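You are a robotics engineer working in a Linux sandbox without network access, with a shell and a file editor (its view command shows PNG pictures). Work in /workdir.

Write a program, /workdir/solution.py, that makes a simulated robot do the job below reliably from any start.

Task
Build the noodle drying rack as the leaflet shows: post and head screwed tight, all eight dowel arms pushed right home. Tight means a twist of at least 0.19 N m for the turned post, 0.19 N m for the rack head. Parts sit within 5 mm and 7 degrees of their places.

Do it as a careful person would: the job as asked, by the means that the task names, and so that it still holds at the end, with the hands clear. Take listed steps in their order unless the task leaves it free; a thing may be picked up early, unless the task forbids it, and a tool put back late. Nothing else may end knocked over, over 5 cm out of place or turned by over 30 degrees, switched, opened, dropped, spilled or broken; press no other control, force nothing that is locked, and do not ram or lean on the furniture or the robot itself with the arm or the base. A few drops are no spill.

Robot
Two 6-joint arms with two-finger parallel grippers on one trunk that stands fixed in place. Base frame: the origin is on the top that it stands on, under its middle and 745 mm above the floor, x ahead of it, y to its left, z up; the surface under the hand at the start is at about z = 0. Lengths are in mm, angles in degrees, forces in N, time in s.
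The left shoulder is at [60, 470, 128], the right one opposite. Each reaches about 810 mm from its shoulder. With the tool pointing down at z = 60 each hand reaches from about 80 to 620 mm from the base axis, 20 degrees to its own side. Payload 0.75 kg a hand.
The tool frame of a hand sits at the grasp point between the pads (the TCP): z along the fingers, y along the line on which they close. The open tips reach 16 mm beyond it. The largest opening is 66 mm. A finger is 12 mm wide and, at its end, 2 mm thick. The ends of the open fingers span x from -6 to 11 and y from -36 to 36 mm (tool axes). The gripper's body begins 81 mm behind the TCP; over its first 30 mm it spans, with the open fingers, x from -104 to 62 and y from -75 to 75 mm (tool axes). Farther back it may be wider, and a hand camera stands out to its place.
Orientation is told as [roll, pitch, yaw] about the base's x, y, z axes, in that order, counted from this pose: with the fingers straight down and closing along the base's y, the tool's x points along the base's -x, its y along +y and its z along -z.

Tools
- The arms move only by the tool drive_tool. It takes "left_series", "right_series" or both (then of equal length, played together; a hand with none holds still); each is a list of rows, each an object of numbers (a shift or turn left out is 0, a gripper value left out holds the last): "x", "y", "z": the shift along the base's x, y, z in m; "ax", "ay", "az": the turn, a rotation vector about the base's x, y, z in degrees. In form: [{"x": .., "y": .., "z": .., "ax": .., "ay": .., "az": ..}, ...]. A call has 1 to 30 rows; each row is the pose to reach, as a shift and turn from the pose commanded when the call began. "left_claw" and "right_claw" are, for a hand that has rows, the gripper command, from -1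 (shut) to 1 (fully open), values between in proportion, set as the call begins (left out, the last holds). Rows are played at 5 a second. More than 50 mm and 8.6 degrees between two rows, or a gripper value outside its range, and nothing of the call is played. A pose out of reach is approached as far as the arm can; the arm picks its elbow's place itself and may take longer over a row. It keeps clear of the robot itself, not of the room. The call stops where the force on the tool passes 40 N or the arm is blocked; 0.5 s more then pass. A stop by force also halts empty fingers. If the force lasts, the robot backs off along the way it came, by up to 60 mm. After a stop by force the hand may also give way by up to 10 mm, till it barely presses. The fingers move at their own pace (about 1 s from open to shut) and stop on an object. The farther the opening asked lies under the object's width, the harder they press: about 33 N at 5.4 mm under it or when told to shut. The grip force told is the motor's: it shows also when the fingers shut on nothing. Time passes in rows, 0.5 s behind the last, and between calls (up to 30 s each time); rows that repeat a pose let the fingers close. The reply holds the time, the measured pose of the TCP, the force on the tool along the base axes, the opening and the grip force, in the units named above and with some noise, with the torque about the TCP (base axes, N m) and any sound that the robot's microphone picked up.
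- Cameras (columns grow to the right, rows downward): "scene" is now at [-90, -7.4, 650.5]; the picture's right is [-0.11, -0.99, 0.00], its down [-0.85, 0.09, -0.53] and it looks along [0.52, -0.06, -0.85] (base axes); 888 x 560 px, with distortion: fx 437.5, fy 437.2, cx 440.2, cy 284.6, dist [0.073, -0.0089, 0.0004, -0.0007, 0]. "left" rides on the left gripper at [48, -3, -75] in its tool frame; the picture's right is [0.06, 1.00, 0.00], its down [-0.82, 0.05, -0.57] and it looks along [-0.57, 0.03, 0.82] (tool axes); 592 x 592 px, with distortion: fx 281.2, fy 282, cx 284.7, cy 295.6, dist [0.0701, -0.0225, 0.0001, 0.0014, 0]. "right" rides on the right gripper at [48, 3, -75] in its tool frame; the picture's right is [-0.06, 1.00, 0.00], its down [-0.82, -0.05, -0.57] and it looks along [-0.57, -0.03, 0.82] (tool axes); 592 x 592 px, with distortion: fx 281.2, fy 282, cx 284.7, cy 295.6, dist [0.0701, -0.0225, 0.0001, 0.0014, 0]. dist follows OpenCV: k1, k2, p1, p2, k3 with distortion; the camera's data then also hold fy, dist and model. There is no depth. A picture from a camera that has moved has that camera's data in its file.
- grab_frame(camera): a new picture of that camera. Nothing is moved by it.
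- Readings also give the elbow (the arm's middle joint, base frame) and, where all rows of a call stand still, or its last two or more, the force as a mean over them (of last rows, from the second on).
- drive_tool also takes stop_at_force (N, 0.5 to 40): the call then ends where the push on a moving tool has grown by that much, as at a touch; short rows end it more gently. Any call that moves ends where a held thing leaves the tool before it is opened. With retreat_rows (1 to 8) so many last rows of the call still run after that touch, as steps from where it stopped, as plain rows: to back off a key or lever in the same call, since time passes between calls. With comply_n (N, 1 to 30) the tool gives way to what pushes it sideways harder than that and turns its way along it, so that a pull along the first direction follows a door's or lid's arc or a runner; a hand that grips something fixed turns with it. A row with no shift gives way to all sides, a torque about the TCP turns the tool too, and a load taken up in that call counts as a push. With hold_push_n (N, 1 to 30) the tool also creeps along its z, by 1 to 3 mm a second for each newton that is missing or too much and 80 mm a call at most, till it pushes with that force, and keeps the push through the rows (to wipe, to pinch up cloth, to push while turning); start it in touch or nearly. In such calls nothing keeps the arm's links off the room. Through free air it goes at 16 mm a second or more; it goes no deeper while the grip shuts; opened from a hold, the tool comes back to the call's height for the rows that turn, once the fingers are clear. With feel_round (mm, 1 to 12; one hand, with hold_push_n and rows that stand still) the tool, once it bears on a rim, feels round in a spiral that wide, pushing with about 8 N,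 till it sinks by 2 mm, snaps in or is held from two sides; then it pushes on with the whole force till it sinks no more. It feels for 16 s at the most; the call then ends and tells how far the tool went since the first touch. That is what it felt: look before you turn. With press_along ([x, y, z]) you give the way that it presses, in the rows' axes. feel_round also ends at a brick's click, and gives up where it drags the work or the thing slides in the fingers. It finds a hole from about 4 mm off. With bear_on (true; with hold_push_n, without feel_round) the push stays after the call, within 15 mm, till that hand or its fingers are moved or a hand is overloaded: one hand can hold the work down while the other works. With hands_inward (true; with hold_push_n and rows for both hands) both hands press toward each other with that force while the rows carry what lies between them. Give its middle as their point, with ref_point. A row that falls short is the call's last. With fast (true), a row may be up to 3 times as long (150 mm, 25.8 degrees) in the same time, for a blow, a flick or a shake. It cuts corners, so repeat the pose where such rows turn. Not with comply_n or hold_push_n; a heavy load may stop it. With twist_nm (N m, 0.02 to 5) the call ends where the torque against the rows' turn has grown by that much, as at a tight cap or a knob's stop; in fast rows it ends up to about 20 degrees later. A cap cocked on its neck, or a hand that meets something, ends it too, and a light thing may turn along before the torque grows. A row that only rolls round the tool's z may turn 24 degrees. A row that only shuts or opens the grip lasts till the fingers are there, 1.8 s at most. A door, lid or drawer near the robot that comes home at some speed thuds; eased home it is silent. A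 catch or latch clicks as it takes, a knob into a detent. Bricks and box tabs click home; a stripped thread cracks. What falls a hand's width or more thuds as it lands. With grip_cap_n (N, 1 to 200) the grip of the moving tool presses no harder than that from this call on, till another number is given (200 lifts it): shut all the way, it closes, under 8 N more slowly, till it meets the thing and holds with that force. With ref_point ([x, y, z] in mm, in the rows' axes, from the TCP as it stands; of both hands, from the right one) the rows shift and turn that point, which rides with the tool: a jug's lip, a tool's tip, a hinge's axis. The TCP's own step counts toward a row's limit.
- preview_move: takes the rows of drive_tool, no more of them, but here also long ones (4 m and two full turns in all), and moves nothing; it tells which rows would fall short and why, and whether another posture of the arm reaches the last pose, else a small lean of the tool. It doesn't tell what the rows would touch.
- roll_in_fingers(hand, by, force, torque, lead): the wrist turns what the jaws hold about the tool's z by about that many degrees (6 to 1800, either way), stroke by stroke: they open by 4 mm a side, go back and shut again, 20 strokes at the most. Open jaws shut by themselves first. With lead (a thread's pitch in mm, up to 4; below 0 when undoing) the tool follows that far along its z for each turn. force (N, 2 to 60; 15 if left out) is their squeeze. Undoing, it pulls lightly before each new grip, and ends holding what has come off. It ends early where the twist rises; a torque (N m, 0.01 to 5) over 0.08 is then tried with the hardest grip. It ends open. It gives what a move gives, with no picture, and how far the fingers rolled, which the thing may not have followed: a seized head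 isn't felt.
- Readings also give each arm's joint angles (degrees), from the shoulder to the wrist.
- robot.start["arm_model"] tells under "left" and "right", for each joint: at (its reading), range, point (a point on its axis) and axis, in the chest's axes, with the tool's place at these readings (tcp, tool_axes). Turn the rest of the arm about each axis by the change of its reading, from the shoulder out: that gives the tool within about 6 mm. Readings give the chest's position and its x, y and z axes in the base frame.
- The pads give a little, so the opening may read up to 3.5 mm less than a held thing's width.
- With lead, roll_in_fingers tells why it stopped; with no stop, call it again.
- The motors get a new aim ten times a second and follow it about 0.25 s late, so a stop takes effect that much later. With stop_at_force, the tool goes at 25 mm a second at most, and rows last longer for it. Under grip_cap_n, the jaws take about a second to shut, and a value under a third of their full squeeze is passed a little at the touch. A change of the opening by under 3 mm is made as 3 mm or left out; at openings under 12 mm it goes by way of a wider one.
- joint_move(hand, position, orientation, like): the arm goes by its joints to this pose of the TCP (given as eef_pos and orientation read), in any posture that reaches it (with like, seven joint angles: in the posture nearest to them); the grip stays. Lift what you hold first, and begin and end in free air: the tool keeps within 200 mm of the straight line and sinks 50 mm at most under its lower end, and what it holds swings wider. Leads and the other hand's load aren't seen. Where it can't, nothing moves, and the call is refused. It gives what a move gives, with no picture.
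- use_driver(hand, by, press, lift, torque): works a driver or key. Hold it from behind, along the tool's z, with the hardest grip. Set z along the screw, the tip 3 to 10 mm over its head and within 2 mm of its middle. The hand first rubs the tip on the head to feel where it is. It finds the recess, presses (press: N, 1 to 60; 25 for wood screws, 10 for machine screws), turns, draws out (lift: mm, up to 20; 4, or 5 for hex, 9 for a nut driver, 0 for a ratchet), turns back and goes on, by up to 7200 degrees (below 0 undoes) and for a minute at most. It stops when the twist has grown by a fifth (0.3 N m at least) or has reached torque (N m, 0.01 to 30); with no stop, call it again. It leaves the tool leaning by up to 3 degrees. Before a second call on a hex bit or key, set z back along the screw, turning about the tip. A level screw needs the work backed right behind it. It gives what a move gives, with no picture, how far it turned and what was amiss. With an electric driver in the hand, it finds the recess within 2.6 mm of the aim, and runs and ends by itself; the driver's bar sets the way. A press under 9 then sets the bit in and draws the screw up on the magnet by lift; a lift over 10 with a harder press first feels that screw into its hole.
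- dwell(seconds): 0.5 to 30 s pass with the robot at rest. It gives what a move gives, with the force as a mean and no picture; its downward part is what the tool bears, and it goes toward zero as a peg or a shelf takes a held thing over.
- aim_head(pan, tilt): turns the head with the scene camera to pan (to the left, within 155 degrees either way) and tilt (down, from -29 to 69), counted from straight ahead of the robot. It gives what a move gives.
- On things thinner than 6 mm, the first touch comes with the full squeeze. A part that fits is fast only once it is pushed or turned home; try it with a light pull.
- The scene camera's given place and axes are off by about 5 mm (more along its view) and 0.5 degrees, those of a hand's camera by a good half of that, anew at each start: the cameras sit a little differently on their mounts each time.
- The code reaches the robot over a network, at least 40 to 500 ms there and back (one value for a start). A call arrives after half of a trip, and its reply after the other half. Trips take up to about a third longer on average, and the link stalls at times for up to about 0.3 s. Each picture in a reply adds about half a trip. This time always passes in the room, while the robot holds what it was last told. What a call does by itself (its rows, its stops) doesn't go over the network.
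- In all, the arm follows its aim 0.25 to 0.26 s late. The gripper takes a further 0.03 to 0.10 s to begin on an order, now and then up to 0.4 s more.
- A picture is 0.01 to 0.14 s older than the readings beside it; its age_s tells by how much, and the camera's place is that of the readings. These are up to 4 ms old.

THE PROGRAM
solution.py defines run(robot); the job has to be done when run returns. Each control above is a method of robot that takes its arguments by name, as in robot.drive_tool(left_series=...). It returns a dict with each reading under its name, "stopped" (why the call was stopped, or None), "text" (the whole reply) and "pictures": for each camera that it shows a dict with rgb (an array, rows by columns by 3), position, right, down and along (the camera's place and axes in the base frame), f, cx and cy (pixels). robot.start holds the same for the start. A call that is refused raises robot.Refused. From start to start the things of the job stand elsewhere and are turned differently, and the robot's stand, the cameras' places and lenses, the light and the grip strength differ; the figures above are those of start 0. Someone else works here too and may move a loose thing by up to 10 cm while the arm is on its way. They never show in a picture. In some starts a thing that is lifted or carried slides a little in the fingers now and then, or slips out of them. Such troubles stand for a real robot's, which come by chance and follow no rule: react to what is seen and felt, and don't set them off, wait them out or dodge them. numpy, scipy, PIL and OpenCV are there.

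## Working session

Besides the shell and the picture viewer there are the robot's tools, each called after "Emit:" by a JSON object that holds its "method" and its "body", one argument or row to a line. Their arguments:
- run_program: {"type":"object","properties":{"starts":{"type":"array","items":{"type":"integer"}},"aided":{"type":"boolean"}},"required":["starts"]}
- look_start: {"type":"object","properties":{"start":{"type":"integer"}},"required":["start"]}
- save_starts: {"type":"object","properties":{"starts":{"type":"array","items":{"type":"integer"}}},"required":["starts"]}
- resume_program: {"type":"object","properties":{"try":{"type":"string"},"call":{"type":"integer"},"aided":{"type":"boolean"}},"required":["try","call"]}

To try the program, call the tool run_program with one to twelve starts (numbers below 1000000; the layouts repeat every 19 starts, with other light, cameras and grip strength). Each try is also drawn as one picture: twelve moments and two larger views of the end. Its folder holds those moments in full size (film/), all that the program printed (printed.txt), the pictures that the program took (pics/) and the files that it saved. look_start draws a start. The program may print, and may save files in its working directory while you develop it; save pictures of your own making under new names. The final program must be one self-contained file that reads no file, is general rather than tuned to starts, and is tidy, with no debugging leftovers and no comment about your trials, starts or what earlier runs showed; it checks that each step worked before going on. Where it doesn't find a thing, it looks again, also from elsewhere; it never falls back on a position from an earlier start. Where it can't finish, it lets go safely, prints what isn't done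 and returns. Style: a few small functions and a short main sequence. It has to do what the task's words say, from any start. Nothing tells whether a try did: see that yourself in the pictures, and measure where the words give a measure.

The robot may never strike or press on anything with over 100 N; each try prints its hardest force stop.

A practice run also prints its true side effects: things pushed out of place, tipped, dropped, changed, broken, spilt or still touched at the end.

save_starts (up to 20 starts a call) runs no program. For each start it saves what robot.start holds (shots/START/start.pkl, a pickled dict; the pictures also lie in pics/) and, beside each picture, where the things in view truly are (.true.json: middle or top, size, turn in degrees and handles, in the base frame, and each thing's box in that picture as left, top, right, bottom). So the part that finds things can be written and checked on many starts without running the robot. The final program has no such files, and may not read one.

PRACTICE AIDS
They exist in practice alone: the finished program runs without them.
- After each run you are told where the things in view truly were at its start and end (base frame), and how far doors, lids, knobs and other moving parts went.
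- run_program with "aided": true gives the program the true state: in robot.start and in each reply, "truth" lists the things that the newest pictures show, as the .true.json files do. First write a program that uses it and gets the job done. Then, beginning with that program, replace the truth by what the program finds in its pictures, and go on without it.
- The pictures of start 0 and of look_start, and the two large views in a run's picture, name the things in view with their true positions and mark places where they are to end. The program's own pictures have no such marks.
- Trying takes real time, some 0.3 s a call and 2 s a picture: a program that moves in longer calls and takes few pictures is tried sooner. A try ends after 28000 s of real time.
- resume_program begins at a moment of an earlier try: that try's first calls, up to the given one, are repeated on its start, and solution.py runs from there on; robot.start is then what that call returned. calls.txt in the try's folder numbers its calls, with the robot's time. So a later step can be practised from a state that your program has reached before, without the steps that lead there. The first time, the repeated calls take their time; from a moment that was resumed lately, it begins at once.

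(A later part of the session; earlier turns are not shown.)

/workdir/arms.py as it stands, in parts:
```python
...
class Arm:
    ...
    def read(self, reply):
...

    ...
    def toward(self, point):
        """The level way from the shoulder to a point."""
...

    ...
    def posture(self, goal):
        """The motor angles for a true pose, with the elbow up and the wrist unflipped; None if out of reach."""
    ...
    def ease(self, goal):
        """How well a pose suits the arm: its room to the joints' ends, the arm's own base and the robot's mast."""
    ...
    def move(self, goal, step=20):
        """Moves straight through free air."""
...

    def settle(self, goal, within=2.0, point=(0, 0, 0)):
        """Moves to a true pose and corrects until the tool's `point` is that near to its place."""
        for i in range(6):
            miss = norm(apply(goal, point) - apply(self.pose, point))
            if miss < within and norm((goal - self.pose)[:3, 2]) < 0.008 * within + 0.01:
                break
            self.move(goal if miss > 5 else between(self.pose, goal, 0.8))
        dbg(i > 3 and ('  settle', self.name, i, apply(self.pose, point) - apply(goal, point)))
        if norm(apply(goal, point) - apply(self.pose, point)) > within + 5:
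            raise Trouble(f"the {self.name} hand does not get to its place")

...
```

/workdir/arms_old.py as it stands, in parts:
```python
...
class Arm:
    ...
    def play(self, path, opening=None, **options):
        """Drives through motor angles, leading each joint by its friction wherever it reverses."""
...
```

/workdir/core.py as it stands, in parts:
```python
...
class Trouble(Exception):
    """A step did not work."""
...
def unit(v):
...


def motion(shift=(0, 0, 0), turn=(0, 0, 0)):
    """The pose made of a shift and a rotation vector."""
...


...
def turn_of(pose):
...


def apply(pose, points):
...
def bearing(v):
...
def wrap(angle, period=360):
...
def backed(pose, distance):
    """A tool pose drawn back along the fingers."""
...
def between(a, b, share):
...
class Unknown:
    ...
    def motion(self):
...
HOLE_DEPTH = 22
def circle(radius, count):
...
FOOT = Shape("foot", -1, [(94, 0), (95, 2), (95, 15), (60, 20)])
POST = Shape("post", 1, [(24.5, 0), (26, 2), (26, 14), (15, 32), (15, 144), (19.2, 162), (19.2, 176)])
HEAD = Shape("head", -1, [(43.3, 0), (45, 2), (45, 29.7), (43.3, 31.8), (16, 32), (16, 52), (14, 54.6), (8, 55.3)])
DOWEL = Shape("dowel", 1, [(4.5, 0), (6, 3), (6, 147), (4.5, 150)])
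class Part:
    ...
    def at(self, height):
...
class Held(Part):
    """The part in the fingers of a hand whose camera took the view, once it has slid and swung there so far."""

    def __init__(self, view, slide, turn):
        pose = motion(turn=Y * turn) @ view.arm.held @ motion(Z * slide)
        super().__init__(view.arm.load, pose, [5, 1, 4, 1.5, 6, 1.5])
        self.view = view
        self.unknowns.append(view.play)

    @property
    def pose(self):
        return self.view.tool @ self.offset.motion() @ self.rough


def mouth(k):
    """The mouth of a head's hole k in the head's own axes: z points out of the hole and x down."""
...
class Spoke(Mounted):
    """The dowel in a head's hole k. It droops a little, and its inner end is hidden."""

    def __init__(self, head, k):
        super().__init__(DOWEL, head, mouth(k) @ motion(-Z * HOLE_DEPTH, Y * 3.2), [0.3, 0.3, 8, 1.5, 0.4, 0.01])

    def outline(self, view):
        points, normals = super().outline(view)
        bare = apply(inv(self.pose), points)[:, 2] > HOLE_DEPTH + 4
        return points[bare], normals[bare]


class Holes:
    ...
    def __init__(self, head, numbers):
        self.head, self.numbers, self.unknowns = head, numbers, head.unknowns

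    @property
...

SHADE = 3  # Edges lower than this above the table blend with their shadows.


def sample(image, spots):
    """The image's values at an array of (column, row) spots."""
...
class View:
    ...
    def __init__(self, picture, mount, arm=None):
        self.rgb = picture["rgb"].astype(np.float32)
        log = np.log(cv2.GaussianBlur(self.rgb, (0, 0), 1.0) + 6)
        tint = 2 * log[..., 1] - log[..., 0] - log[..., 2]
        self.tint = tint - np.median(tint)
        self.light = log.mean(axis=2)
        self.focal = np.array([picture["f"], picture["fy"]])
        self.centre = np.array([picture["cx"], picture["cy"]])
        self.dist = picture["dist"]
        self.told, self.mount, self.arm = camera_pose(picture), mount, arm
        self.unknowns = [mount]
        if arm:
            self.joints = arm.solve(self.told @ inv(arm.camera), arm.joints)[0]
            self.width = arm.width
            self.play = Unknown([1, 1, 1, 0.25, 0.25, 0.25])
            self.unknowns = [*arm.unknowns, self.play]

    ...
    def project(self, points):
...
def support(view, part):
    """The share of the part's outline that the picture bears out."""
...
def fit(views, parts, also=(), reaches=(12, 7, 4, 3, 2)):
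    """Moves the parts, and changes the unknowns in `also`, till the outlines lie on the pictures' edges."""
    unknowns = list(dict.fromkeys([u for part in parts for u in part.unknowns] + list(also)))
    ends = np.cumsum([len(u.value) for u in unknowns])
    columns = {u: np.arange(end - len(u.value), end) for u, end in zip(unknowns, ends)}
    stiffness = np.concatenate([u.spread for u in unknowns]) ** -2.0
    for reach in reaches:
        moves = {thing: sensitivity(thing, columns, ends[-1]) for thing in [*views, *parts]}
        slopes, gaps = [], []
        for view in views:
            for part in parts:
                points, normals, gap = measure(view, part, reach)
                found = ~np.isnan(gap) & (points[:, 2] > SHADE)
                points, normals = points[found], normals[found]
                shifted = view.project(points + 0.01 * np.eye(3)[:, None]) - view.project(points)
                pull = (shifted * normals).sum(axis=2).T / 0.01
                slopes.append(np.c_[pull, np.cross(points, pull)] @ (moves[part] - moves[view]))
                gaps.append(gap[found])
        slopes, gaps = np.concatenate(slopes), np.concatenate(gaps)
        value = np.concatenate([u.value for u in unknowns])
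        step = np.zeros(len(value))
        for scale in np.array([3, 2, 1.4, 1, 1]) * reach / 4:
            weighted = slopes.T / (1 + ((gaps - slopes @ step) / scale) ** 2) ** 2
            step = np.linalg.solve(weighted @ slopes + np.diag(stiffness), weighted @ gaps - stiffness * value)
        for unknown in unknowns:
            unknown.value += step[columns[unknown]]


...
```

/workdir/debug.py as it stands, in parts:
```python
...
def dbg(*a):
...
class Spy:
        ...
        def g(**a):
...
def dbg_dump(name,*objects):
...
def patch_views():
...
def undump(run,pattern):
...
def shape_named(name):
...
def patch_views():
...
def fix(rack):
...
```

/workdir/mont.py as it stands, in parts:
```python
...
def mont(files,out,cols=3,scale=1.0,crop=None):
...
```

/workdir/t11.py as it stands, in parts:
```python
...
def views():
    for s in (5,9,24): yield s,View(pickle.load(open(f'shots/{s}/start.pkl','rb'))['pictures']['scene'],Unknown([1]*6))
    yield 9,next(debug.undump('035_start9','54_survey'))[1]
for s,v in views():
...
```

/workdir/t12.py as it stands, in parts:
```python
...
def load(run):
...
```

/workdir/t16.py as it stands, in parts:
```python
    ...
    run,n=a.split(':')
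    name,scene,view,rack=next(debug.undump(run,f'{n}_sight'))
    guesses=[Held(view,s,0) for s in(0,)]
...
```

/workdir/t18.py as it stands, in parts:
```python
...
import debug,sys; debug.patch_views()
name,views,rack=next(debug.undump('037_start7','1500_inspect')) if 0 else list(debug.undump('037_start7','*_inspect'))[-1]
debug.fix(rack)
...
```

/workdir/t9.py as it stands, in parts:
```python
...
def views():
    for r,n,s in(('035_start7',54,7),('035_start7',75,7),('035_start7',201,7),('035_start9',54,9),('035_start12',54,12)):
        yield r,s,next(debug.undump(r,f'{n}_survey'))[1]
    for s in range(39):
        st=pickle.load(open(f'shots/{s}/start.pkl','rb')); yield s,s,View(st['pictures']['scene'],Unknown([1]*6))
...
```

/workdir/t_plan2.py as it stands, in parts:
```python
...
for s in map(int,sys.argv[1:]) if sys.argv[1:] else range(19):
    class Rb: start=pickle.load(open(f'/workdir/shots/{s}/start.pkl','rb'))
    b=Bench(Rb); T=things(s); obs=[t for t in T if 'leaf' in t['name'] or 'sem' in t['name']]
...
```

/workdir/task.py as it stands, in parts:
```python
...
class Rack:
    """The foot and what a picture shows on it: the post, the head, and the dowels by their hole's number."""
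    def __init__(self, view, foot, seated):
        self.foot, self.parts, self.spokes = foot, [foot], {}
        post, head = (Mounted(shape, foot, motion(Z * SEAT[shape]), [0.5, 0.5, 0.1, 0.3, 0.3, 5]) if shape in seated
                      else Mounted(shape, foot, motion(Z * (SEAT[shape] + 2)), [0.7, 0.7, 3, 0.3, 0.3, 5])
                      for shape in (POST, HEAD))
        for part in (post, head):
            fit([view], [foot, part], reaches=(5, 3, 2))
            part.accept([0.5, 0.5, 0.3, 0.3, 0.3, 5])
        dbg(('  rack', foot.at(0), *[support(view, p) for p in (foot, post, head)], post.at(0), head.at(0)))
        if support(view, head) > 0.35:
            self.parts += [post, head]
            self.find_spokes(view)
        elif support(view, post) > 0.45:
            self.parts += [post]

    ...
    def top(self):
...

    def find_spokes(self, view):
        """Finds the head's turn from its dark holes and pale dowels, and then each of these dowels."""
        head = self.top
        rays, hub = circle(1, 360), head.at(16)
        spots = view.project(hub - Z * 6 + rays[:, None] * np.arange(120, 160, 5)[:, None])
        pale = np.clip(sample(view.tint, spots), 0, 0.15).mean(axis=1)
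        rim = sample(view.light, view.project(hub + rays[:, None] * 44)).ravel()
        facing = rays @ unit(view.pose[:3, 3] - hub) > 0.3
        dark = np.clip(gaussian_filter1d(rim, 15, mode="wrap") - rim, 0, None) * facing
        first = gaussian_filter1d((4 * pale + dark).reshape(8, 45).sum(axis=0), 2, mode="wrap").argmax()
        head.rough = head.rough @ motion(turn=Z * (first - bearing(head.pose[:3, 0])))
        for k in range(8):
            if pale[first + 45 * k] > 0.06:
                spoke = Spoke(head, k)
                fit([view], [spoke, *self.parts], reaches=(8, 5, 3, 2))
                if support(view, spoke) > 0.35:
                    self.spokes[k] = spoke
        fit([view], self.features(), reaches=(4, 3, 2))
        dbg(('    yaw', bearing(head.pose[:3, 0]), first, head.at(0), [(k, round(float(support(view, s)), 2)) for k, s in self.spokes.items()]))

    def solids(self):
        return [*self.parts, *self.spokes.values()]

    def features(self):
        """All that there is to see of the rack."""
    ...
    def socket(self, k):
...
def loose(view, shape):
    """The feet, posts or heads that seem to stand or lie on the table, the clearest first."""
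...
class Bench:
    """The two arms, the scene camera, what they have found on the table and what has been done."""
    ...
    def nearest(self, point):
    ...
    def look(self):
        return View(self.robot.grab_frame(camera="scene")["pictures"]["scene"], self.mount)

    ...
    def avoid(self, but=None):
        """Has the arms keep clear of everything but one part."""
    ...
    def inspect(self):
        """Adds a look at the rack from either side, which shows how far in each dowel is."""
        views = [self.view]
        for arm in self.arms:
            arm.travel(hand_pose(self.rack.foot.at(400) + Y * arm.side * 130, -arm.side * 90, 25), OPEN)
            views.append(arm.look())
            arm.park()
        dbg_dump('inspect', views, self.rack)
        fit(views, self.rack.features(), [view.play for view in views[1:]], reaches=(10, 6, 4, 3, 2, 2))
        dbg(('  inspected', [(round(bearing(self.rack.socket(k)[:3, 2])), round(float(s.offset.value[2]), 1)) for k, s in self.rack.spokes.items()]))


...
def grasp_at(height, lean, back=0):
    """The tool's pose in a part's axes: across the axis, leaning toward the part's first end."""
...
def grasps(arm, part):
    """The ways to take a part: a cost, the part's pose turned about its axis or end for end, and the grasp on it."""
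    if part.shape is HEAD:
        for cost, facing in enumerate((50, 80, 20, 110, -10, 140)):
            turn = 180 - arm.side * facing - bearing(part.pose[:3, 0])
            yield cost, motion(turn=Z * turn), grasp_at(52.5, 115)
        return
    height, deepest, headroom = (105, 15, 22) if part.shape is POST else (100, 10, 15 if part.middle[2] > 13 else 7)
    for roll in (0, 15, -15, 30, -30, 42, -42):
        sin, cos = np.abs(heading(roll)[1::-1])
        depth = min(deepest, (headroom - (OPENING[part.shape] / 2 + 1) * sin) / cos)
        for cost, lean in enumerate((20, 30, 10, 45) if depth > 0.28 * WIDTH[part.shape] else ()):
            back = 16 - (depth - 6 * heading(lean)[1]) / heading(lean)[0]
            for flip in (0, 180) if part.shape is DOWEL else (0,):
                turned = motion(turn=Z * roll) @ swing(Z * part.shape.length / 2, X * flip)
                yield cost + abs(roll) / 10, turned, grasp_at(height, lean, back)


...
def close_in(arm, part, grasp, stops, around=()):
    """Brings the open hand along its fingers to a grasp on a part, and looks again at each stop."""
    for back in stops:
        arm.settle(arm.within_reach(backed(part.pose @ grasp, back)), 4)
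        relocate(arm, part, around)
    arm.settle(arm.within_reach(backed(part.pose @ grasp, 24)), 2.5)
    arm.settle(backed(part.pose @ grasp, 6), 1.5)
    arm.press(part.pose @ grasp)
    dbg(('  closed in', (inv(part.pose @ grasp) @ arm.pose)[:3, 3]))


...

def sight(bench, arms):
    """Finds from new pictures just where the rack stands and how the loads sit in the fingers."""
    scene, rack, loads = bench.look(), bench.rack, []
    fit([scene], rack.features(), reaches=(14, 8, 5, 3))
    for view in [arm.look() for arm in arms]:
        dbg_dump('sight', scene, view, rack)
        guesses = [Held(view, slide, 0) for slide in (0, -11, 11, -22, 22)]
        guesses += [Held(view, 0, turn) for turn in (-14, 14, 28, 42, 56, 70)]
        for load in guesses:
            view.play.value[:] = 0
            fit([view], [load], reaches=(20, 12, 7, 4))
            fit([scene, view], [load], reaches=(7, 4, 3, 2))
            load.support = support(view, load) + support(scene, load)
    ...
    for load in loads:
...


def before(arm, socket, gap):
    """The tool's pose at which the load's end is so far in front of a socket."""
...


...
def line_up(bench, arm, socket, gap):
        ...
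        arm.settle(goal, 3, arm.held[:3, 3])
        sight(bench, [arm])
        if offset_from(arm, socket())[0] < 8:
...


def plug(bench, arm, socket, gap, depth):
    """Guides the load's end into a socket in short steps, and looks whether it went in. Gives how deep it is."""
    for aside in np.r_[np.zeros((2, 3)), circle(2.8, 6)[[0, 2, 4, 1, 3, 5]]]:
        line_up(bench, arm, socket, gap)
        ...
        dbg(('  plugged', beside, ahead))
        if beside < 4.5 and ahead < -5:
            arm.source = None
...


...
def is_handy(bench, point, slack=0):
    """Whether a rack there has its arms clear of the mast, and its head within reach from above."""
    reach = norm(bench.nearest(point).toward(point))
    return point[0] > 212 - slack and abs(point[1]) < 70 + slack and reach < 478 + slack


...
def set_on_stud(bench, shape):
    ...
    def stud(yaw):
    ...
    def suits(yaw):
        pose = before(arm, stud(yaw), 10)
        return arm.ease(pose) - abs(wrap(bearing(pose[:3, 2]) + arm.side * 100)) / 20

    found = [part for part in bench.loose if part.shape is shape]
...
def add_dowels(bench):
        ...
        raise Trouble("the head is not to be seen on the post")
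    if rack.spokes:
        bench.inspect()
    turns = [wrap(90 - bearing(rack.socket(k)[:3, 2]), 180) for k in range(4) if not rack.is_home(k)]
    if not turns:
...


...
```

View /workdir/v/a.png

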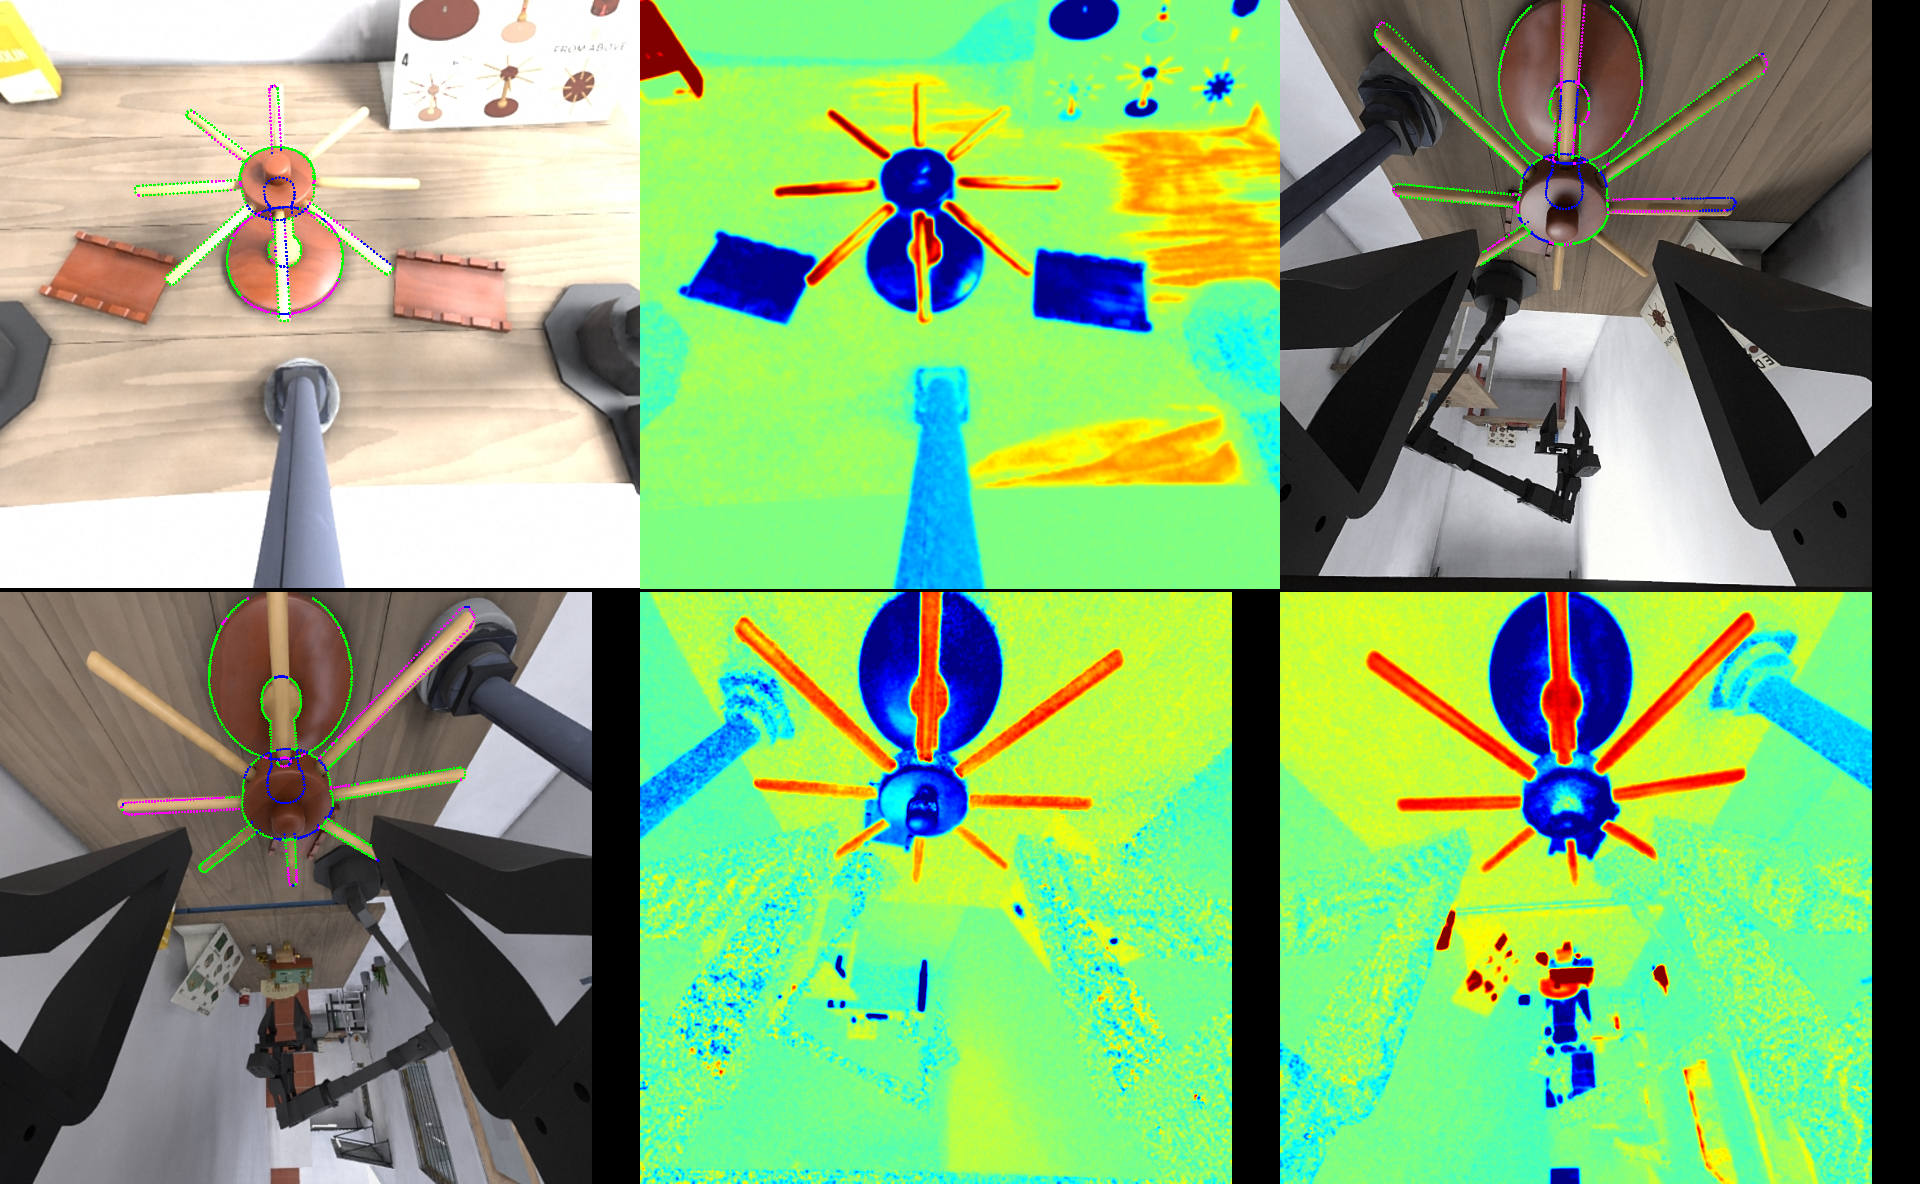

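```bash
cd /workdir && cat > t19.py <<'E'
from t_c import *
for cam in('scene','left','right'):
    o=[]
    for s in range(39):
        st=pickle.load(open(f'shots/{s}/start.pkl','rb')); rgb=st['pictures'][cam]['rgb']; h,w=rgb.shape[:2]
        c=rgb[int(.3*h):int(.7*h),int(.2*w):int(.8*w)] if cam=='scene' else rgb[:int(.35*h)]
        o.append(int(np.percentile(c[...,0],70)))
    print(cam,sorted(o),np.argsort(o)[[0,1,2,-3,-2,-1]])
import debug; debug.patch_views()
ims=[]
T=lambda t:cv2.applyColorMap(np.clip(t*500+128,0,255).astype(np.uint8),cv2.COLORMAP_JET)[...,::-1]
for v in (next(debug.undump('035_start7','54_survey'))[1],list(debug.undump('037_start7','*_inspect'))[-1][1][0]):
    t=np.where(v.rgb[...,1]>245,cv2.morphologyEx(v.tint,cv2.MORPH_CLOSE,cv2.getStructuringElement(cv2.MORPH_ELLIPSE,(15,15))),v.tint)
    ims+=[a[100:450,150:750] for a in(v.rgb.astype(np.uint8),T(v.tint),T(t))]
mont(ims,'v/a.png',3)
E
python t19.py
```

```text
scene [49, 81, 87, 87, 89, 91, 92, 92, 96, 96, 96, 97, 98, 99, 100, 100, 101, 101, 102, 102, 104, 105, 105, 105, 109, 109, 110, 111, 111, 112, 115, 122, 122, 128, 129, 132, 141, 142, 248] [ 9 14 15  0 13  7]
left [75, 85, 86, 87, 88, 93, 93, 94, 94, 94, 94, 96, 97, 99, 99, 101, 103, 104, 104, 104, 105, 105, 105, 106, 109, 109, 110, 111, 113, 113, 116, 116, 117, 117, 119, 119, 128, 130, 139] [14 34 33  1 10 19]
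right [82, 84, 96, 98, 99, 99, 100, 101, 102, 106, 108, 111, 112, 116, 118, 118, 119, 122, 123, 129, 130, 132, 132, 133, 134, 134, 134, 135, 140, 142, 144, 144, 146, 146, 152, 158, 160, 166, 172] [34  2 16 30  4 11]
```

View /workdir/v/a.png

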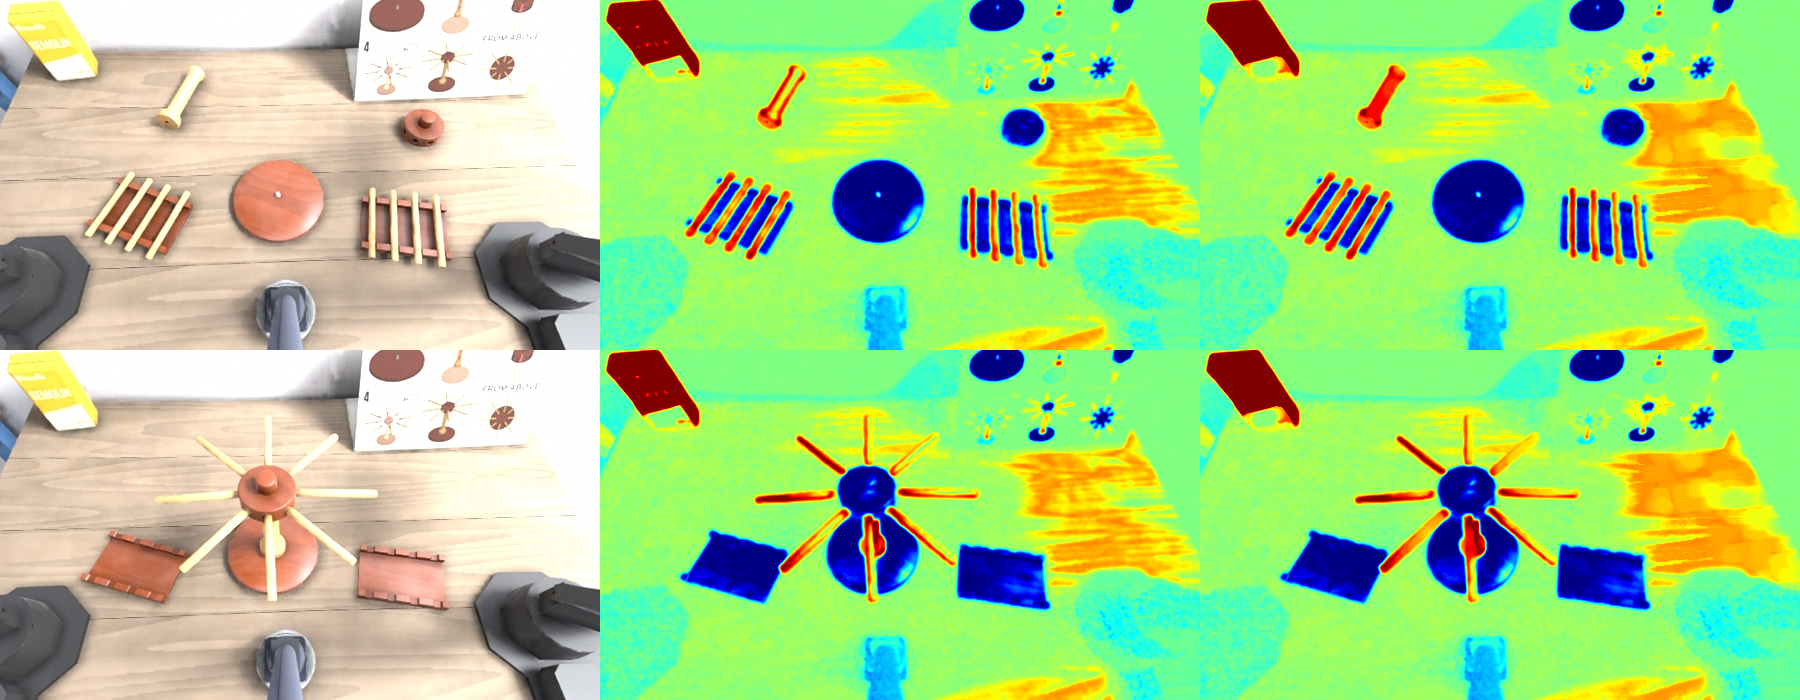

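```bash
cd /workdir && cat > t20.py <<'E'
from t_c import *
class Rb: start=pickle.load(open(f'/workdir/shots/8/start.pkl','rb'))
b=Bench(Rb); arm=b.arms[1]
for lean in (115,120,125):
  arm.held=inv(grasp_at(52.5,lean))
  for y in range(20,90,8):
    p=np.array([259,y,0.]); o=[]
    for gap in(45,28,10,-10):
        best=max((arm.ease(g:=before(arm,motion(p+Z*215,Z*yaw),gap)),yaw) for yaw in range(230,330,10)); j=arm.posture(before(arm,motion(p+Z*215,Z*280),gap))
        o.append((round(best[0]),best[1],None if j is None else round(j[2])))
    print(lean,y,round(norm(arm.toward(p))),o)
print(arm.limits)
E
python t20.py; grep -h "  yaw [0-9]* " runs/03[57]_*/printed.txt | cut -c1-90 | awk '$3>=270' | head -20
```

```text
115 20 529 [(25, 280, 40), (25, 290, 47), (25, 300, 53), (25, 310, 59)]
115 28 536 [(25, 280, 35), (25, 290, 43), (25, 300, 50), (25, 300, 56)]
115 36 544 [(25, 270, 29), (25, 290, 39), (25, 290, 46), (25, 300, 53)]
115 44 551 [(25, 260, None), (25, 280, 34), (25, 290, 43), (25, 300, 50)]
115 52 558 [(24, 250, None), (25, 270, None), (25, 290, 38), (25, 300, 46)]
115 60 566 [(-100, 320, None), (25, 260, None), (25, 280, 33), (25, 290, 42)]
115 68 573 [(-100, 320, None), (-100, 320, None), (25, 270, None), (25, 280, 37)]
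115 76 581 [(-100, 320, None), (-100, 320, None), (25, 250, None), (25, 280, 31)]
115 84 588 [(-100, 320, None), (-100, 320, None), (-100, 320, None), (25, 270, None)]
120 20 529 [(25, 290, 49), (25, 300, 55), (25, 310, 60), (25, 310, 65)]
120 28 536 [(25, 290, 46), (25, 300, 52), (25, 300, 58), (25, 310, 63)]
120 36 544 [(25, 290, 42), (25, 300, 49), (25, 300, 55), (25, 310, 60)]
120 44 551 [(25, 280, 38), (25, 290, 45), (25, 300, 52), (25, 310, 57)]
120 52 558 [(25, 280, 33), (25, 290, 41), (25, 300, 48), (25, 300, 54)]
120 60 566 [(25, 270, None), (25, 280, 37), (25, 290, 45), (25, 300, 51)]
120 68 573 [(25, 260, None), (25, 280, 31), (25, 290, 40), (25, 300, 48)]
120 76 581 [(-100, 320, None), (25, 270, None), (25, 280, 35), (25, 290, 44)]
120 84 588 [(-100, 320, None), (25, 260, None), (25, 270, 29), (25, 280, 39)]
125 20 529 [(25, 300, 57), (25, 310, 62), (25, 310, 67), (25, 310, 71)]
125 28 536 [(25, 300, 54), (25, 300, 59), (25, 310, 64), (25, 310, 69)]
125 36 544 [(25, 300, 52), (25, 300, 57), (25, 310, 62), (25, 310, 66)]
125 44 551 [(25, 290, 48), (25, 300, 54), (25, 310, 59), (25, 310, 64)]
125 52 558 [(25, 290, 45), (25, 300, 51), (25, 300, 56), (25, 310, 61)]
125 60 566 [(25, 290, 41), (25, 290, 48), (25, 300, 53), (25, 310, 59)]
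125 68 573 [(25, 280, 36), (25, 290, 44), (25, 300, 50), (25, 300, 56)]
125 76 581 [(25, 280, 31), (25, 280, 40), (25, 290, 46), (25, 300, 53)]
125 84 588 [(25, 270, None), (25, 280, 35), (25, 290, 42), (25, 290, 49)]
[[-172. -101.    5. -172. -102. -172.]
 [ 172.   67.  175.  172.  123.  172.]]
[226]   yaw 280 101.64 [ 66.   27.4  38.6  15.7  92.8 -31.7]
[197]   yaw 280 101.37 [ 67.6  21.   48.8  13.7  89.  -28.4]
[240]   yaw 280 100.85 [ 63.1   1.8  75.9  14.4  80.5 -38.2]
[189]   yaw 280 100.68 [ 62.6  12.3  61.8  16.1  86.2 -36.5]
[182]   yaw 280 96.15 [ 61.2  28.8  37.3  17.2  90.1 -40.8]
[447]   yaw 280 101.14 [ 69.   31.4  32.8   8.6  95.2 -25. ]
[198]   yaw 280 100.72 [ 58.4   5.   72.1  15.8  86.1 -39.7]
[190]   yaw 280 101.41 [ 61.2  10.9  63.3  16.2  85.5 -39.6]
[342]   yaw 280 101.75 [ 61.2  11.2  62.8  16.3  85.9 -39.7]
[304]   yaw 280 101.58 [ 69.7  25.4  43.    9.8  91.6 -27.7]
[174]   yaw 280 95.39 [ 64.3  32.6  30.7  15.   91.1 -35. ]
[207]   yaw 280 96.3 [ 64.3  33.4  29.4  15.4  91.8 -35.5]
[237]   yaw 280 96.21 [ 64.1  32.8  31.1  15.4  90.8 -35.3]
[268]   yaw 280 95.61 [ 63.9  31.8  31.7  15.4  90.7 -35.3]
[300]   yaw 280 95.66 [ 64.7  32.9  30.   14.9  91.5 -34.9]
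[330]   yaw 280 95.81 [ 64.   32.1  31.3  15.4  90.8 -35.4]
[366]   yaw 280 95.75 [ 63.7  32.6  30.6  15.5  91.2 -36.1]
[397]   yaw 280 96.23 [ 64.4  32.4  30.5  15.3  91.5 -35.2]
[428]   yaw 280 96.03 [ 64.4  32.5  30.6  15.4  91.  -35.1]
[458]   yaw 280 95.78 [ 64.2  32.4  31.2  15.3  90.6 -35.2]
```

```bash
cd /workdir && cp core.py arms.py task.py old/ && python - <<'E'
def edit(f,pairs):
    s=open(f).read()
    for a,b in pairs:
        assert s.count(a)==1,(f,s.count(a),a)
        s=s.replace(a,b)
    open(f,'w').write(s)
edit('core.py',[
('''        self.tint = tint - np.median(tint)
''','''        filled = cv2.morphologyEx(tint, cv2.MORPH_CLOSE, cv2.getStructuringElement(cv2.MORPH_ELLIPSE, (15, 15)))
        self.tint = np.where(self.rgb[..., 1] > GLARE, filled, tint) - np.median(tint)
'''),
('''SHADE = 3  # Edges lower than this above the table blend with their shadows.
''','''SHADE = 3  # Edges lower than this above the table blend with their shadows.
GLARE = 245  # Pixels brighter than this have lost their colour, and take that of their surroundings.
'''),
('''    unknowns = list(dict.fromkeys([u for part in parts for u in part.unknowns] + list(also)))
''','''    unknowns = list(dict.fromkeys([part.offset for part in parts] + list(also)))
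'''),
('''        self.head, self.numbers, self.unknowns = head, numbers, head.unknowns
''','''        self.head, self.numbers, self.offset, self.unknowns = head, numbers, head.offset, head.unknowns
'''),
('''    def __init__(self, view, slide, turn):
        pose = motion(turn=Y * turn) @ view.arm.held @ motion(Z * slide)
        super().__init__(view.arm.load, pose, [5, 1, 4, 1.5, 6, 1.5])
        self.view = view
        self.unknowns.append(view.play)

    @property
    def pose(self):
        return self.view.tool @ self.offset.motion() @ self.rough
''','''    def __init__(self, view, slide, turn, target):
        pose = motion(turn=Y * turn) @ view.arm.held @ motion(Z * slide)
        super().__init__(view.arm.load, pose, [5, 1, 4, 1.5, 6, 1.5])
        self.view, self.target = view, target
        self.unknowns.append(view.play)

    @property
    def pose(self):
        return self.view.tool @ self.offset.motion() @ self.rough

    def outline(self, view):
        points, normals = super().outline(view)
        bare = (norm((points - self.target.middle)[:, :2], axis=1) > HEAD.radius + 3) | (self.shape is not DOWEL)
        return points[bare], normals[bare]
'''),
('''    """The part in the fingers of a hand whose camera took the view, once it has slid and swung there so far."""
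''','''    """The part in the fingers of the hand that took the view, slid and swung so far. A dowel's end may be hidden."""
'''),
('''    """The dowel in a head's hole k. It droops a little, and its inner end is hidden."""

    def __init__(self, head, k):
        super().__init__(DOWEL, head, mouth(k) @ motion(-Z * HOLE_DEPTH, Y * 3.2), [0.3, 0.3, 8, 1.5, 0.4, 0.01])

    def outline(self, view):
        points, normals = super().outline(view)
        bare = apply(inv(self.pose), points)[:, 2] > HOLE_DEPTH + 4
''','''    """The dowel in a head's hole k, `short` of home by so much. It droops a little, and its inner end is hidden."""

    def __init__(self, head, k, short=0):
        super().__init__(DOWEL, head, mouth(k) @ motion(-Z * HOLE_DEPTH, Y * 3.2), [0.3, 0.3, 8, 1.5, 0.4, 0.01])
        self.offset.value[2] = short

    def outline(self, view):
        points, normals = super().outline(view)
        bare = apply(inv(self.pose), points)[:, 2] > HOLE_DEPTH + 4
'''),
])
edit('arms.py',[
('''            self.move(goal if miss > 5 else between(self.pose, goal, 0.8))
''','''            self.move(goal if miss > 5 else between(self.pose, goal, 0.8), 20 if miss > 90 else 6)
'''),
])
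s=open('task.py').read()
i=s.index('    def find_spokes(self, view):'); j=s.index('    def solids(self):')
s=s[:i]+'''    def paleness(self, view):
        """How much pale wood the picture shows where a dowel would stand out of the head, for each degree."""
        points = self.top.at(10) + circle(1, 360)[:, None] * np.arange(120, 160, 5)[:, None]
        return np.clip(sample(view.tint, view.project(points)), 0, 0.15).mean(axis=1)

    def find_turn(self, view):
        """Finds the head's turn from its dark holes and pale dowels."""
        head, rays = self.top, circle(1, 360)
        rim = sample(view.light, view.project(head.at(16) + rays[:, None] * 44)).ravel()
        facing = rays @ unit(view.pose[:3, 3] - head.at(16)) > 0.3
        dark = np.clip(gaussian_filter1d(rim, 15, mode="wrap") - rim, 0, None) * facing
        signs = (4 * self.paleness(view) + dark).reshape(8, 45).sum(axis=0)
        first = gaussian_filter1d(signs, 2, mode="wrap").argmax()
        head.rough = head.rough @ motion(turn=Z * (first - bearing(head.pose[:3, 0])))

    def find_spokes(self, views):
        """Finds which holes have a dowel, and how far in each of these is."""
        pale, self.spokes = np.mean([self.paleness(view) for view in views], axis=0), {}
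        for k in range(8):
            if pale[round(bearing(self.socket(k)[:3, 2]))] > 0.05:
                guesses = [Spoke(self.top, k, short) for short in (0, 8, 16)]
                for spoke in guesses:
                    fit(views, [spoke], reaches=(7, 5, 3, 2))
                    spoke.support = np.mean([support(view, spoke) for view in views])
                best = max(guesses, key=lambda spoke: spoke.support)
                if best.support > 0.35:
                    self.spokes[k] = best
        fit(views, self.features(), [view.play for view in views if view.arm], reaches=(4, 3, 2, 2))
        dbg(('    spokes', self.top.at(0), [(round(bearing(self.socket(k)[:3, 2])), round(float(s.support), 2), round(float(s.offset.value[2]), 1)) for k, s in self.spokes.items()]))

'''+s[j:]
open('task.py','w').write(s)
edit('task.py',[
("            self.find_spokes(view)\n","            self.find_turn(view)\n            self.find_spokes([view])\n"),
('''        fit(views, self.rack.features(), [view.play for view in views[1:]], reaches=(10, 6, 4, 3, 2, 2))
        dbg(('  inspected', [(round(bearing(self.rack.socket(k)[:3, 2])), round(float(s.offset.value[2]), 1)) for k, s in self.rack.spokes.items()]))
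''','''        fit(views, self.rack.features(), [view.play for view in views[1:]], reaches=(10, 6, 4, 3))
        self.rack.find_spokes(views)
        self.avoid()
'''),
("grasp_at(52.5, 115)","grasp_at(52.5, 120)"),
('''    arm.settle(backed(part.pose @ grasp, 6), 1.5)
''','''    arm.move(backed(part.pose @ grasp, 6), 4)
    if (inv(part.pose @ grasp) @ arm.pose)[2, 3] < -12:
        raise Trouble(f"something keeps the fingers from the {part.shape.name}")
    arm.settle(backed(part.pose @ grasp, 6), 1.5)
'''),
('''    if rack.spokes:
        bench.inspect()
''','''    bench.inspect()
'''),
('''    reach = norm(bench.nearest(point).toward(point))
    return point[0] > 212 - slack and abs(point[1]) < 70 + slack and reach < 478 + slack
''','''    near, far = sorted(norm(arm.toward(point)) for arm in bench.arms)
    return point[0] > 212 - slack and near < 478 + slack and far < 560 + slack
'''),
('''its arms clear of the mast, and its head within reach from above."""''','''its arms clear of the mast, and its top within reach of both hands."""'''),
('''        pose = before(arm, stud(yaw), 10)
        return arm.ease(pose) - abs(wrap(bearing(pose[:3, 2]) + arm.side * 100)) / 20
''','''        high, low = (before(arm, stud(yaw), gap) for gap in (50, -10))
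        return min(arm.ease(high), arm.ease(low)) - abs(wrap(bearing(low[:3, 2]) + arm.side * 100)) / 20
'''),
("circle(2.8, 6)","circle(1.8, 6)"),
("if beside < 4.5 and ahead < -5:","if beside < 4.5 and ahead < -2.5:"),
])
s=open('task.py').read()
i=s.index('def sight(bench, arms):'); j=s.index('def before(arm, socket, gap):')
s=s[:i]+'''def sight(bench, arm):
    """Finds from new pictures just where the rack stands and how the load sits in the fingers."""
    scene, view, rack = bench.look(), arm.look(), bench.rack
    dbg_dump('sight', scene, view, rack)
    fit([scene], rack.features(), reaches=(14, 8, 5, 3))
    guesses = [Held(view, slide, 0, rack.top) for slide in (0, -11, 11, -22, 22)]
    guesses += [Held(view, 0, turn, rack.top) for turn in (-14, 14, 28, 42, 56, 70)]
    for load in guesses:
        view.play.value[:] = 0
        fit([view], [load], [view.play], reaches=(20, 12, 7, 4))
        fit([scene, view], [load], [view.play], reaches=(7, 4, 3, 2))
        load.support = support(view, load) + support(scene, load)
    load = max(guesses, key=lambda load: load.support + 0.06 * (load is guesses[0]))
    dbg(('    guesses', (np.array([g.support for g in guesses]) * 100).round()))
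    fit([scene, view], [load, *rack.features()], [view.play], reaches=(8, 5, 3, 2, 2))
    dbg(('  sight', arm.name, (inv(arm.held) @ inv(arm.pose) @ load.pose)[:3, 3], turn_of(inv(arm.pose) @ load.pose @ inv(arm.held)), load.view.play.value, support(load.view, load), support(scene, load),
         'rack', support(load.view, rack.top), support(scene, rack.top), rack.top.at(0), 'origin', load.at(0)))
    if support(view, load) + support(scene, load) < 0.7:
        raise Trouble(f"the {load.shape.name} does not sit in the {arm.name} hand as it should")
    arm.held = inv(arm.pose) @ load.pose
    if max(support(scene, part) for part in rack.parts) < 0.35:
        raise Trouble("the rack is not where it was")


'''+s[j:]
s=s.replace("sight(bench, [arm])","sight(bench, arm)")
open('task.py','w').write(s)
E
cat > t21.py <<'E'
from t_c import *
import debug,sys,time,task; debug.patch_views()
class B: pass
for a in sys.argv[1:]:
    run,n=a.split(':')
    if n=='i':
        for name,views,rack in debug.undump(run,'*_inspect'):
            t=time.time(); debug.fix(rack); print(name)
            r=Rack(views[0],loose(views[0],FOOT)[0],{POST,HEAD})
            fit(views,r.features(),[v.play for v in views[1:]],reaches=(10,6,4,3)); r.find_spokes(views); print('%.0fs'%(time.time()-t))
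        continue
    for name,scene,view,rack in debug.undump(run,f'{n}_sight'):
        debug.fix(rack); b=B(); b.rack=rack; b.look=lambda:scene; arm=view.arm; arm.look=lambda:view; arm.load=debug.shape_named(arm.load.name)
        print(name)
        try: sight(b,arm)
        except Trouble as t: print(t)
E
python t21.py 037_start4:{475,491,555,936,881,511,586,588} 037_start2:311 | cut -c1-200; python t21.py 037_start7:i 2>&1 | grep -v "rack \[" | head -60 | cut -c1-220
```

```text
d_475_sight.pkl
[0]     guesses [127. 116. 114. 117. 119. 125. 128. 117.  26.  44.  38.]
[0]   sight right [-1.7 -1.2  0.3] [-0.1 -0.6 -0.5] [ 0.3  0.8  0.3  0.1 -0.1 -0. ] 0.71 0.56 rack 0.72 0.8 [248.8 -54.1 201.7] origin [247.5 -89.  218.3]
d_491_sight.pkl
[0]     guesses [129. 119. 117. 117. 108. 132. 130. 116.  15.  32.  54.]
[0]   sight right [-0.9  0.1  0. ] [ 0.1 -0.3 -0.2] [ 0.3  0.6  0.3  0.1 -0.2 -0. ] 0.72 0.6 rack 0.65 0.79 [248.9 -54.2 201.7] origin [247.5 -89.1 217.5]
d_555_sight.pkl
[0]     guesses [130. 119. 116. 118. 117. 128. 129. 119. 118.  28.  49.]
[0]   sight right [-2.  -0.2  0.2] [-0.  -0.8  0. ] [-0.2  0.7  0.2  0.1 -0.  -0. ] 0.73 0.56 rack 0.75 0.87 [259.  -51.7 201.5] origin [261.1 -85.3 218.1]
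d_936_sight.pkl
[0]     guesses [130. 123. 117. 124. 126. 131. 130. 119.  22.  35.  38.]
[0]   sight right [-0.7  0.1  0.1] [ 0.2  0.3 -0.1] [ 0.3  0.7 -0.4  0.1 -0.1 -0. ] 0.74 0.57 rack 0.43 0.77 [250.4 -56.2 201.4] origin [250.3 -90.6 218.4]
d_881_sight.pkl
[0]     guesses [119. 111. 119. 106. 119. 118. 111. 106.  18.  27.  34.]
[0]   sight right [ 1.8 -0.6  4.5] [-0.3 -0.1 -0.5] [ 0.7  0.6  0.4 -0.  -0.1  0. ] 0.63 0.2 rack 0.61 0.76 [250.4 -56.  201.5] origin [ 249.6 -149.8  214.6]
d_511_sight.pkl
[0]     guesses [131. 116. 113. 114. 121. 131. 131. 114.  17.  27.  37.]
[0]   sight right [1.3 1.4 0.3] [0.2 0.4 0.7] [ 0.1  0.7 -0.1  0.  -0.  -0. ] 0.69 0.63 rack 0.63 0.84 [251.3 -52.9 201.3] origin [ 253.8 -143.8  216.4]
d_588_sight.pkl
[0]     guesses [127. 117. 117. 118. 111. 126. 127. 116. 120.  25.  48.]
[0]   sight right [-2.7  0.2  0. ] [-0.2 -1.1  0.4] [-0.   0.7  0.1  0.1 -0.  -0. ] 0.74 0.53 rack 0.78 0.86 [259.7 -51.8 201.4] origin [261.6 -87.  218.1]
d_311_sight.pkl
[0]     guesses [ 97.  84.  81.  99.  68.  90. 102.  98.  21.  38.  43.]
[0]   sight left [-7.3  3.8  0.3] [ 1.3 -2.6  1.6] [-0.2 -0.2 -0.1  0.1 -0.1  0.1] 0.34 0.63 rack 0.43 0.92 [264.8  38.9 201.2] origin [259.6 128.5 225.3]
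d_499_inspect.pkl
[0]     spokes [226.9  20.1 201.3] [(86, 0.91, 1.6)]
[0]     spokes [227.1  20.2 201.4] [(89, 0.81, 1.7)]
1s
d_554_inspect.pkl
[0]     spokes [228.2  22.9 201.3] [(87, 0.84, 1.4)]
[0]     spokes [228.4  23.1 201.4] [(89, 0.73, 1.2)]
1s
d_624_inspect.pkl
[0]     spokes [228.4  23.3 201.3] [(90, 0.79, 1.2), (-90, 0.55, 1.3)]
[0]     spokes [228.7  23.3 201.4] [(90, 0.7, 1.5), (-90, 0.57, 1.1)]
1s
d_654_inspect.pkl
[0]     spokes [228.4  24.  201.3] [(45, 0.83, 2.0), (-135, 0.71, 1.4)]
[0]     spokes [228.5  23.8 201.5] [(45, 0.88, 0.9), (-135, 0.77, 0.6)]
1s
d_764_inspect.pkl
[0]     spokes [229.7  25.1 201.3] [(46, 0.74, 2.9), (91, 0.77, 1.5), (-134, 0.71, 1.3), (-89, 0.85, 1.6)]
[0]     spokes [230.   25.  201.6] [(46, 0.9, 1.2), (91, 0.76, 1.0), (-134, 0.79, 0.9), (-89, 0.71, 1.5)]
2s
d_783_inspect.pkl
[0]     spokes [229.7  25.1 201.3] [(46, 0.79, 2.4), (91, 0.77, 1.3), (-134, 0.72, 1.3), (-89, 0.82, 1.7)]
[0]     spokes [230.   25.  201.5] [(46, 0.9, 1.2), (91, 0.74, 0.8), (-134, 0.77, 0.9), (-89, 0.71, 1.6)]
2s
d_802_inspect.pkl
[0]     spokes [229.7  25.1 201.3] [(46, 0.8, 3.7), (91, 0.79, 1.6), (-134, 0.74, 1.4), (-89, 0.76, 1.6)]
[0]     spokes [230.   25.  201.5] [(46, 0.89, 1.1), (91, 0.74, 1.0), (-134, 0.78, 0.9), (-89, 0.68, 1.5)]
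2s
d_860_inspect.pkl
[0]     spokes [227.7  69.4 201.3] [(46, 0.67, 3.8), (91, 0.96, 1.8), (-134, 0.89, 1.3), (-89, 0.82, 1.5)]
[0]     spokes [228.1  69.2 201.6] [(46, 0.86, 1.2), (91, 0.73, 1.4), (-134, 0.86, 1.2), (-89, 0.73, 1.3)]
2s
d_888_inspect.pkl
[0]     spokes [225.   23.  201.3] [(0, 0.69, 3.0), (45, 0.83, 3.1), (-180, 0.61, -0.4), (-135, 0.72, 0.7)]
[0]     spokes [225.2  22.9 201.6] [(0, 0.74, 1.0), (45, 0.91, 0.5), (-180, 0.83, 1.0), (-135, 0.77, 0.5)]
2s
d_981_inspect.pkl
[0]     spokes [225.3  22.6 201.3] [(0, 0.67, 2.9), (45, 0.9, 3.3), (90, 0.91, -0.2), (-180, 0.65, -0.2), (-135, 0.75, 0.8), (-90, 0.69, 1.8)]
[0]     spokes [225.8  22.6 201.6] [(0, 0.79, 1.3), (45, 0.92, 0.7), (90, 0.8, 0.7), (180, 0.88, 1.2), (-135, 0.85, 0.7), (-90, 0.68, 1.9)]
2s
d_1000_inspect.pkl
[0]     spokes [225.3  22.7 201.3] [(0, 0.64, -3.0), (45, 0.9, 3.5), (90, 0.86, -2.6), (-180, 0.65, -0.1), (-135, 0.75, 0.9), (-90, 0.69, 1.9)]
[0]     spokes [225.8  22.7 201.5] [(0, 0.76, 1.1), (45, 0.92, 0.8), (90, 0.79, 0.1), (180, 0.87, 1.2), (-135, 0.82, 0.8), (-90, 0.69, 2.1)]
2s
d_1019_inspect.pkl
[0]     spokes [225.3  22.6 201.3] [(0, 0.67, 2.7), (45, 0.9, 3.4), (90, 0.91, -1.5), (-180, 0.65, -0.2), (-135, 0.81, 0.8), (-90, 0.69, 1.8)]
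[0]     spokes [225.7  22.7 201.6] [(0, 0.8, 1.2), (45, 0.93, 0.9), (90, 0.78, -0.0), (180, 0.89, 1.1), (-135, 0.84, 0.7), (-90, 0.67, 2.0)]
2s
d_1067_inspect.pkl
[0]     spokes [225.4  22.6 201.3] [(0, 0.67, 2.9), (45, 0.88, 3.4), (90, 0.88, -2.5), (-180, 0.65, -0.1), (-135, 0.79, 0.8), (-90, 0.87, 0.6)]
[0]     spokes [225.7  22.7 201.6] [(0, 0.8, 1.1), (45, 0.91, 0.9), (90, 0.75, -0.2), (180, 0.88, 1.0), (-135, 0.86, 0.7), (-90, 0.74, 1.3)]
2s
d_1096_inspect.pkl
[0]     spokes [228.3  22.7 201.4] [(1, 0.38, 4.4), (46, 0.7, 2.3), (136, 1.0, 1.2), (-179, 0.65, -0.9), (-134, 0.88, 0.9), (-44, 0.76, 3.5)]
[0]     spokes [228.2  22.5 201.7] [(0, 0.76, 0.7), (45, 0.86, 0.6), (135, 0.97, 0.9), (-180, 0.86, 0.6), (-135, 0.85, 0.7), (-45, 0.82, 1.3)]
2s
d_1164_inspect.pkl
[0]     spokes [228.6  22.5 201.3] [(1, 0.5, -1.2), (46, 0.72, 2.6), (91, 0.84, 0.6), (136, 1.0, 1.4), (-179, 0.66, -1.0), (-134, 0.93, 1.0), (-44, 0.78, 3.6)]
[0]     spokes [228.9  22.2 201.6] [(0, 0.79, 0.8), (45, 0.88, 0.9), (90, 0.78, 0.4), (135, 0.97, 1.4), (-180, 0.84, 1.0), (-135, 0.88, 1.0), (-45, 0.83, 1.4)]
2s
```

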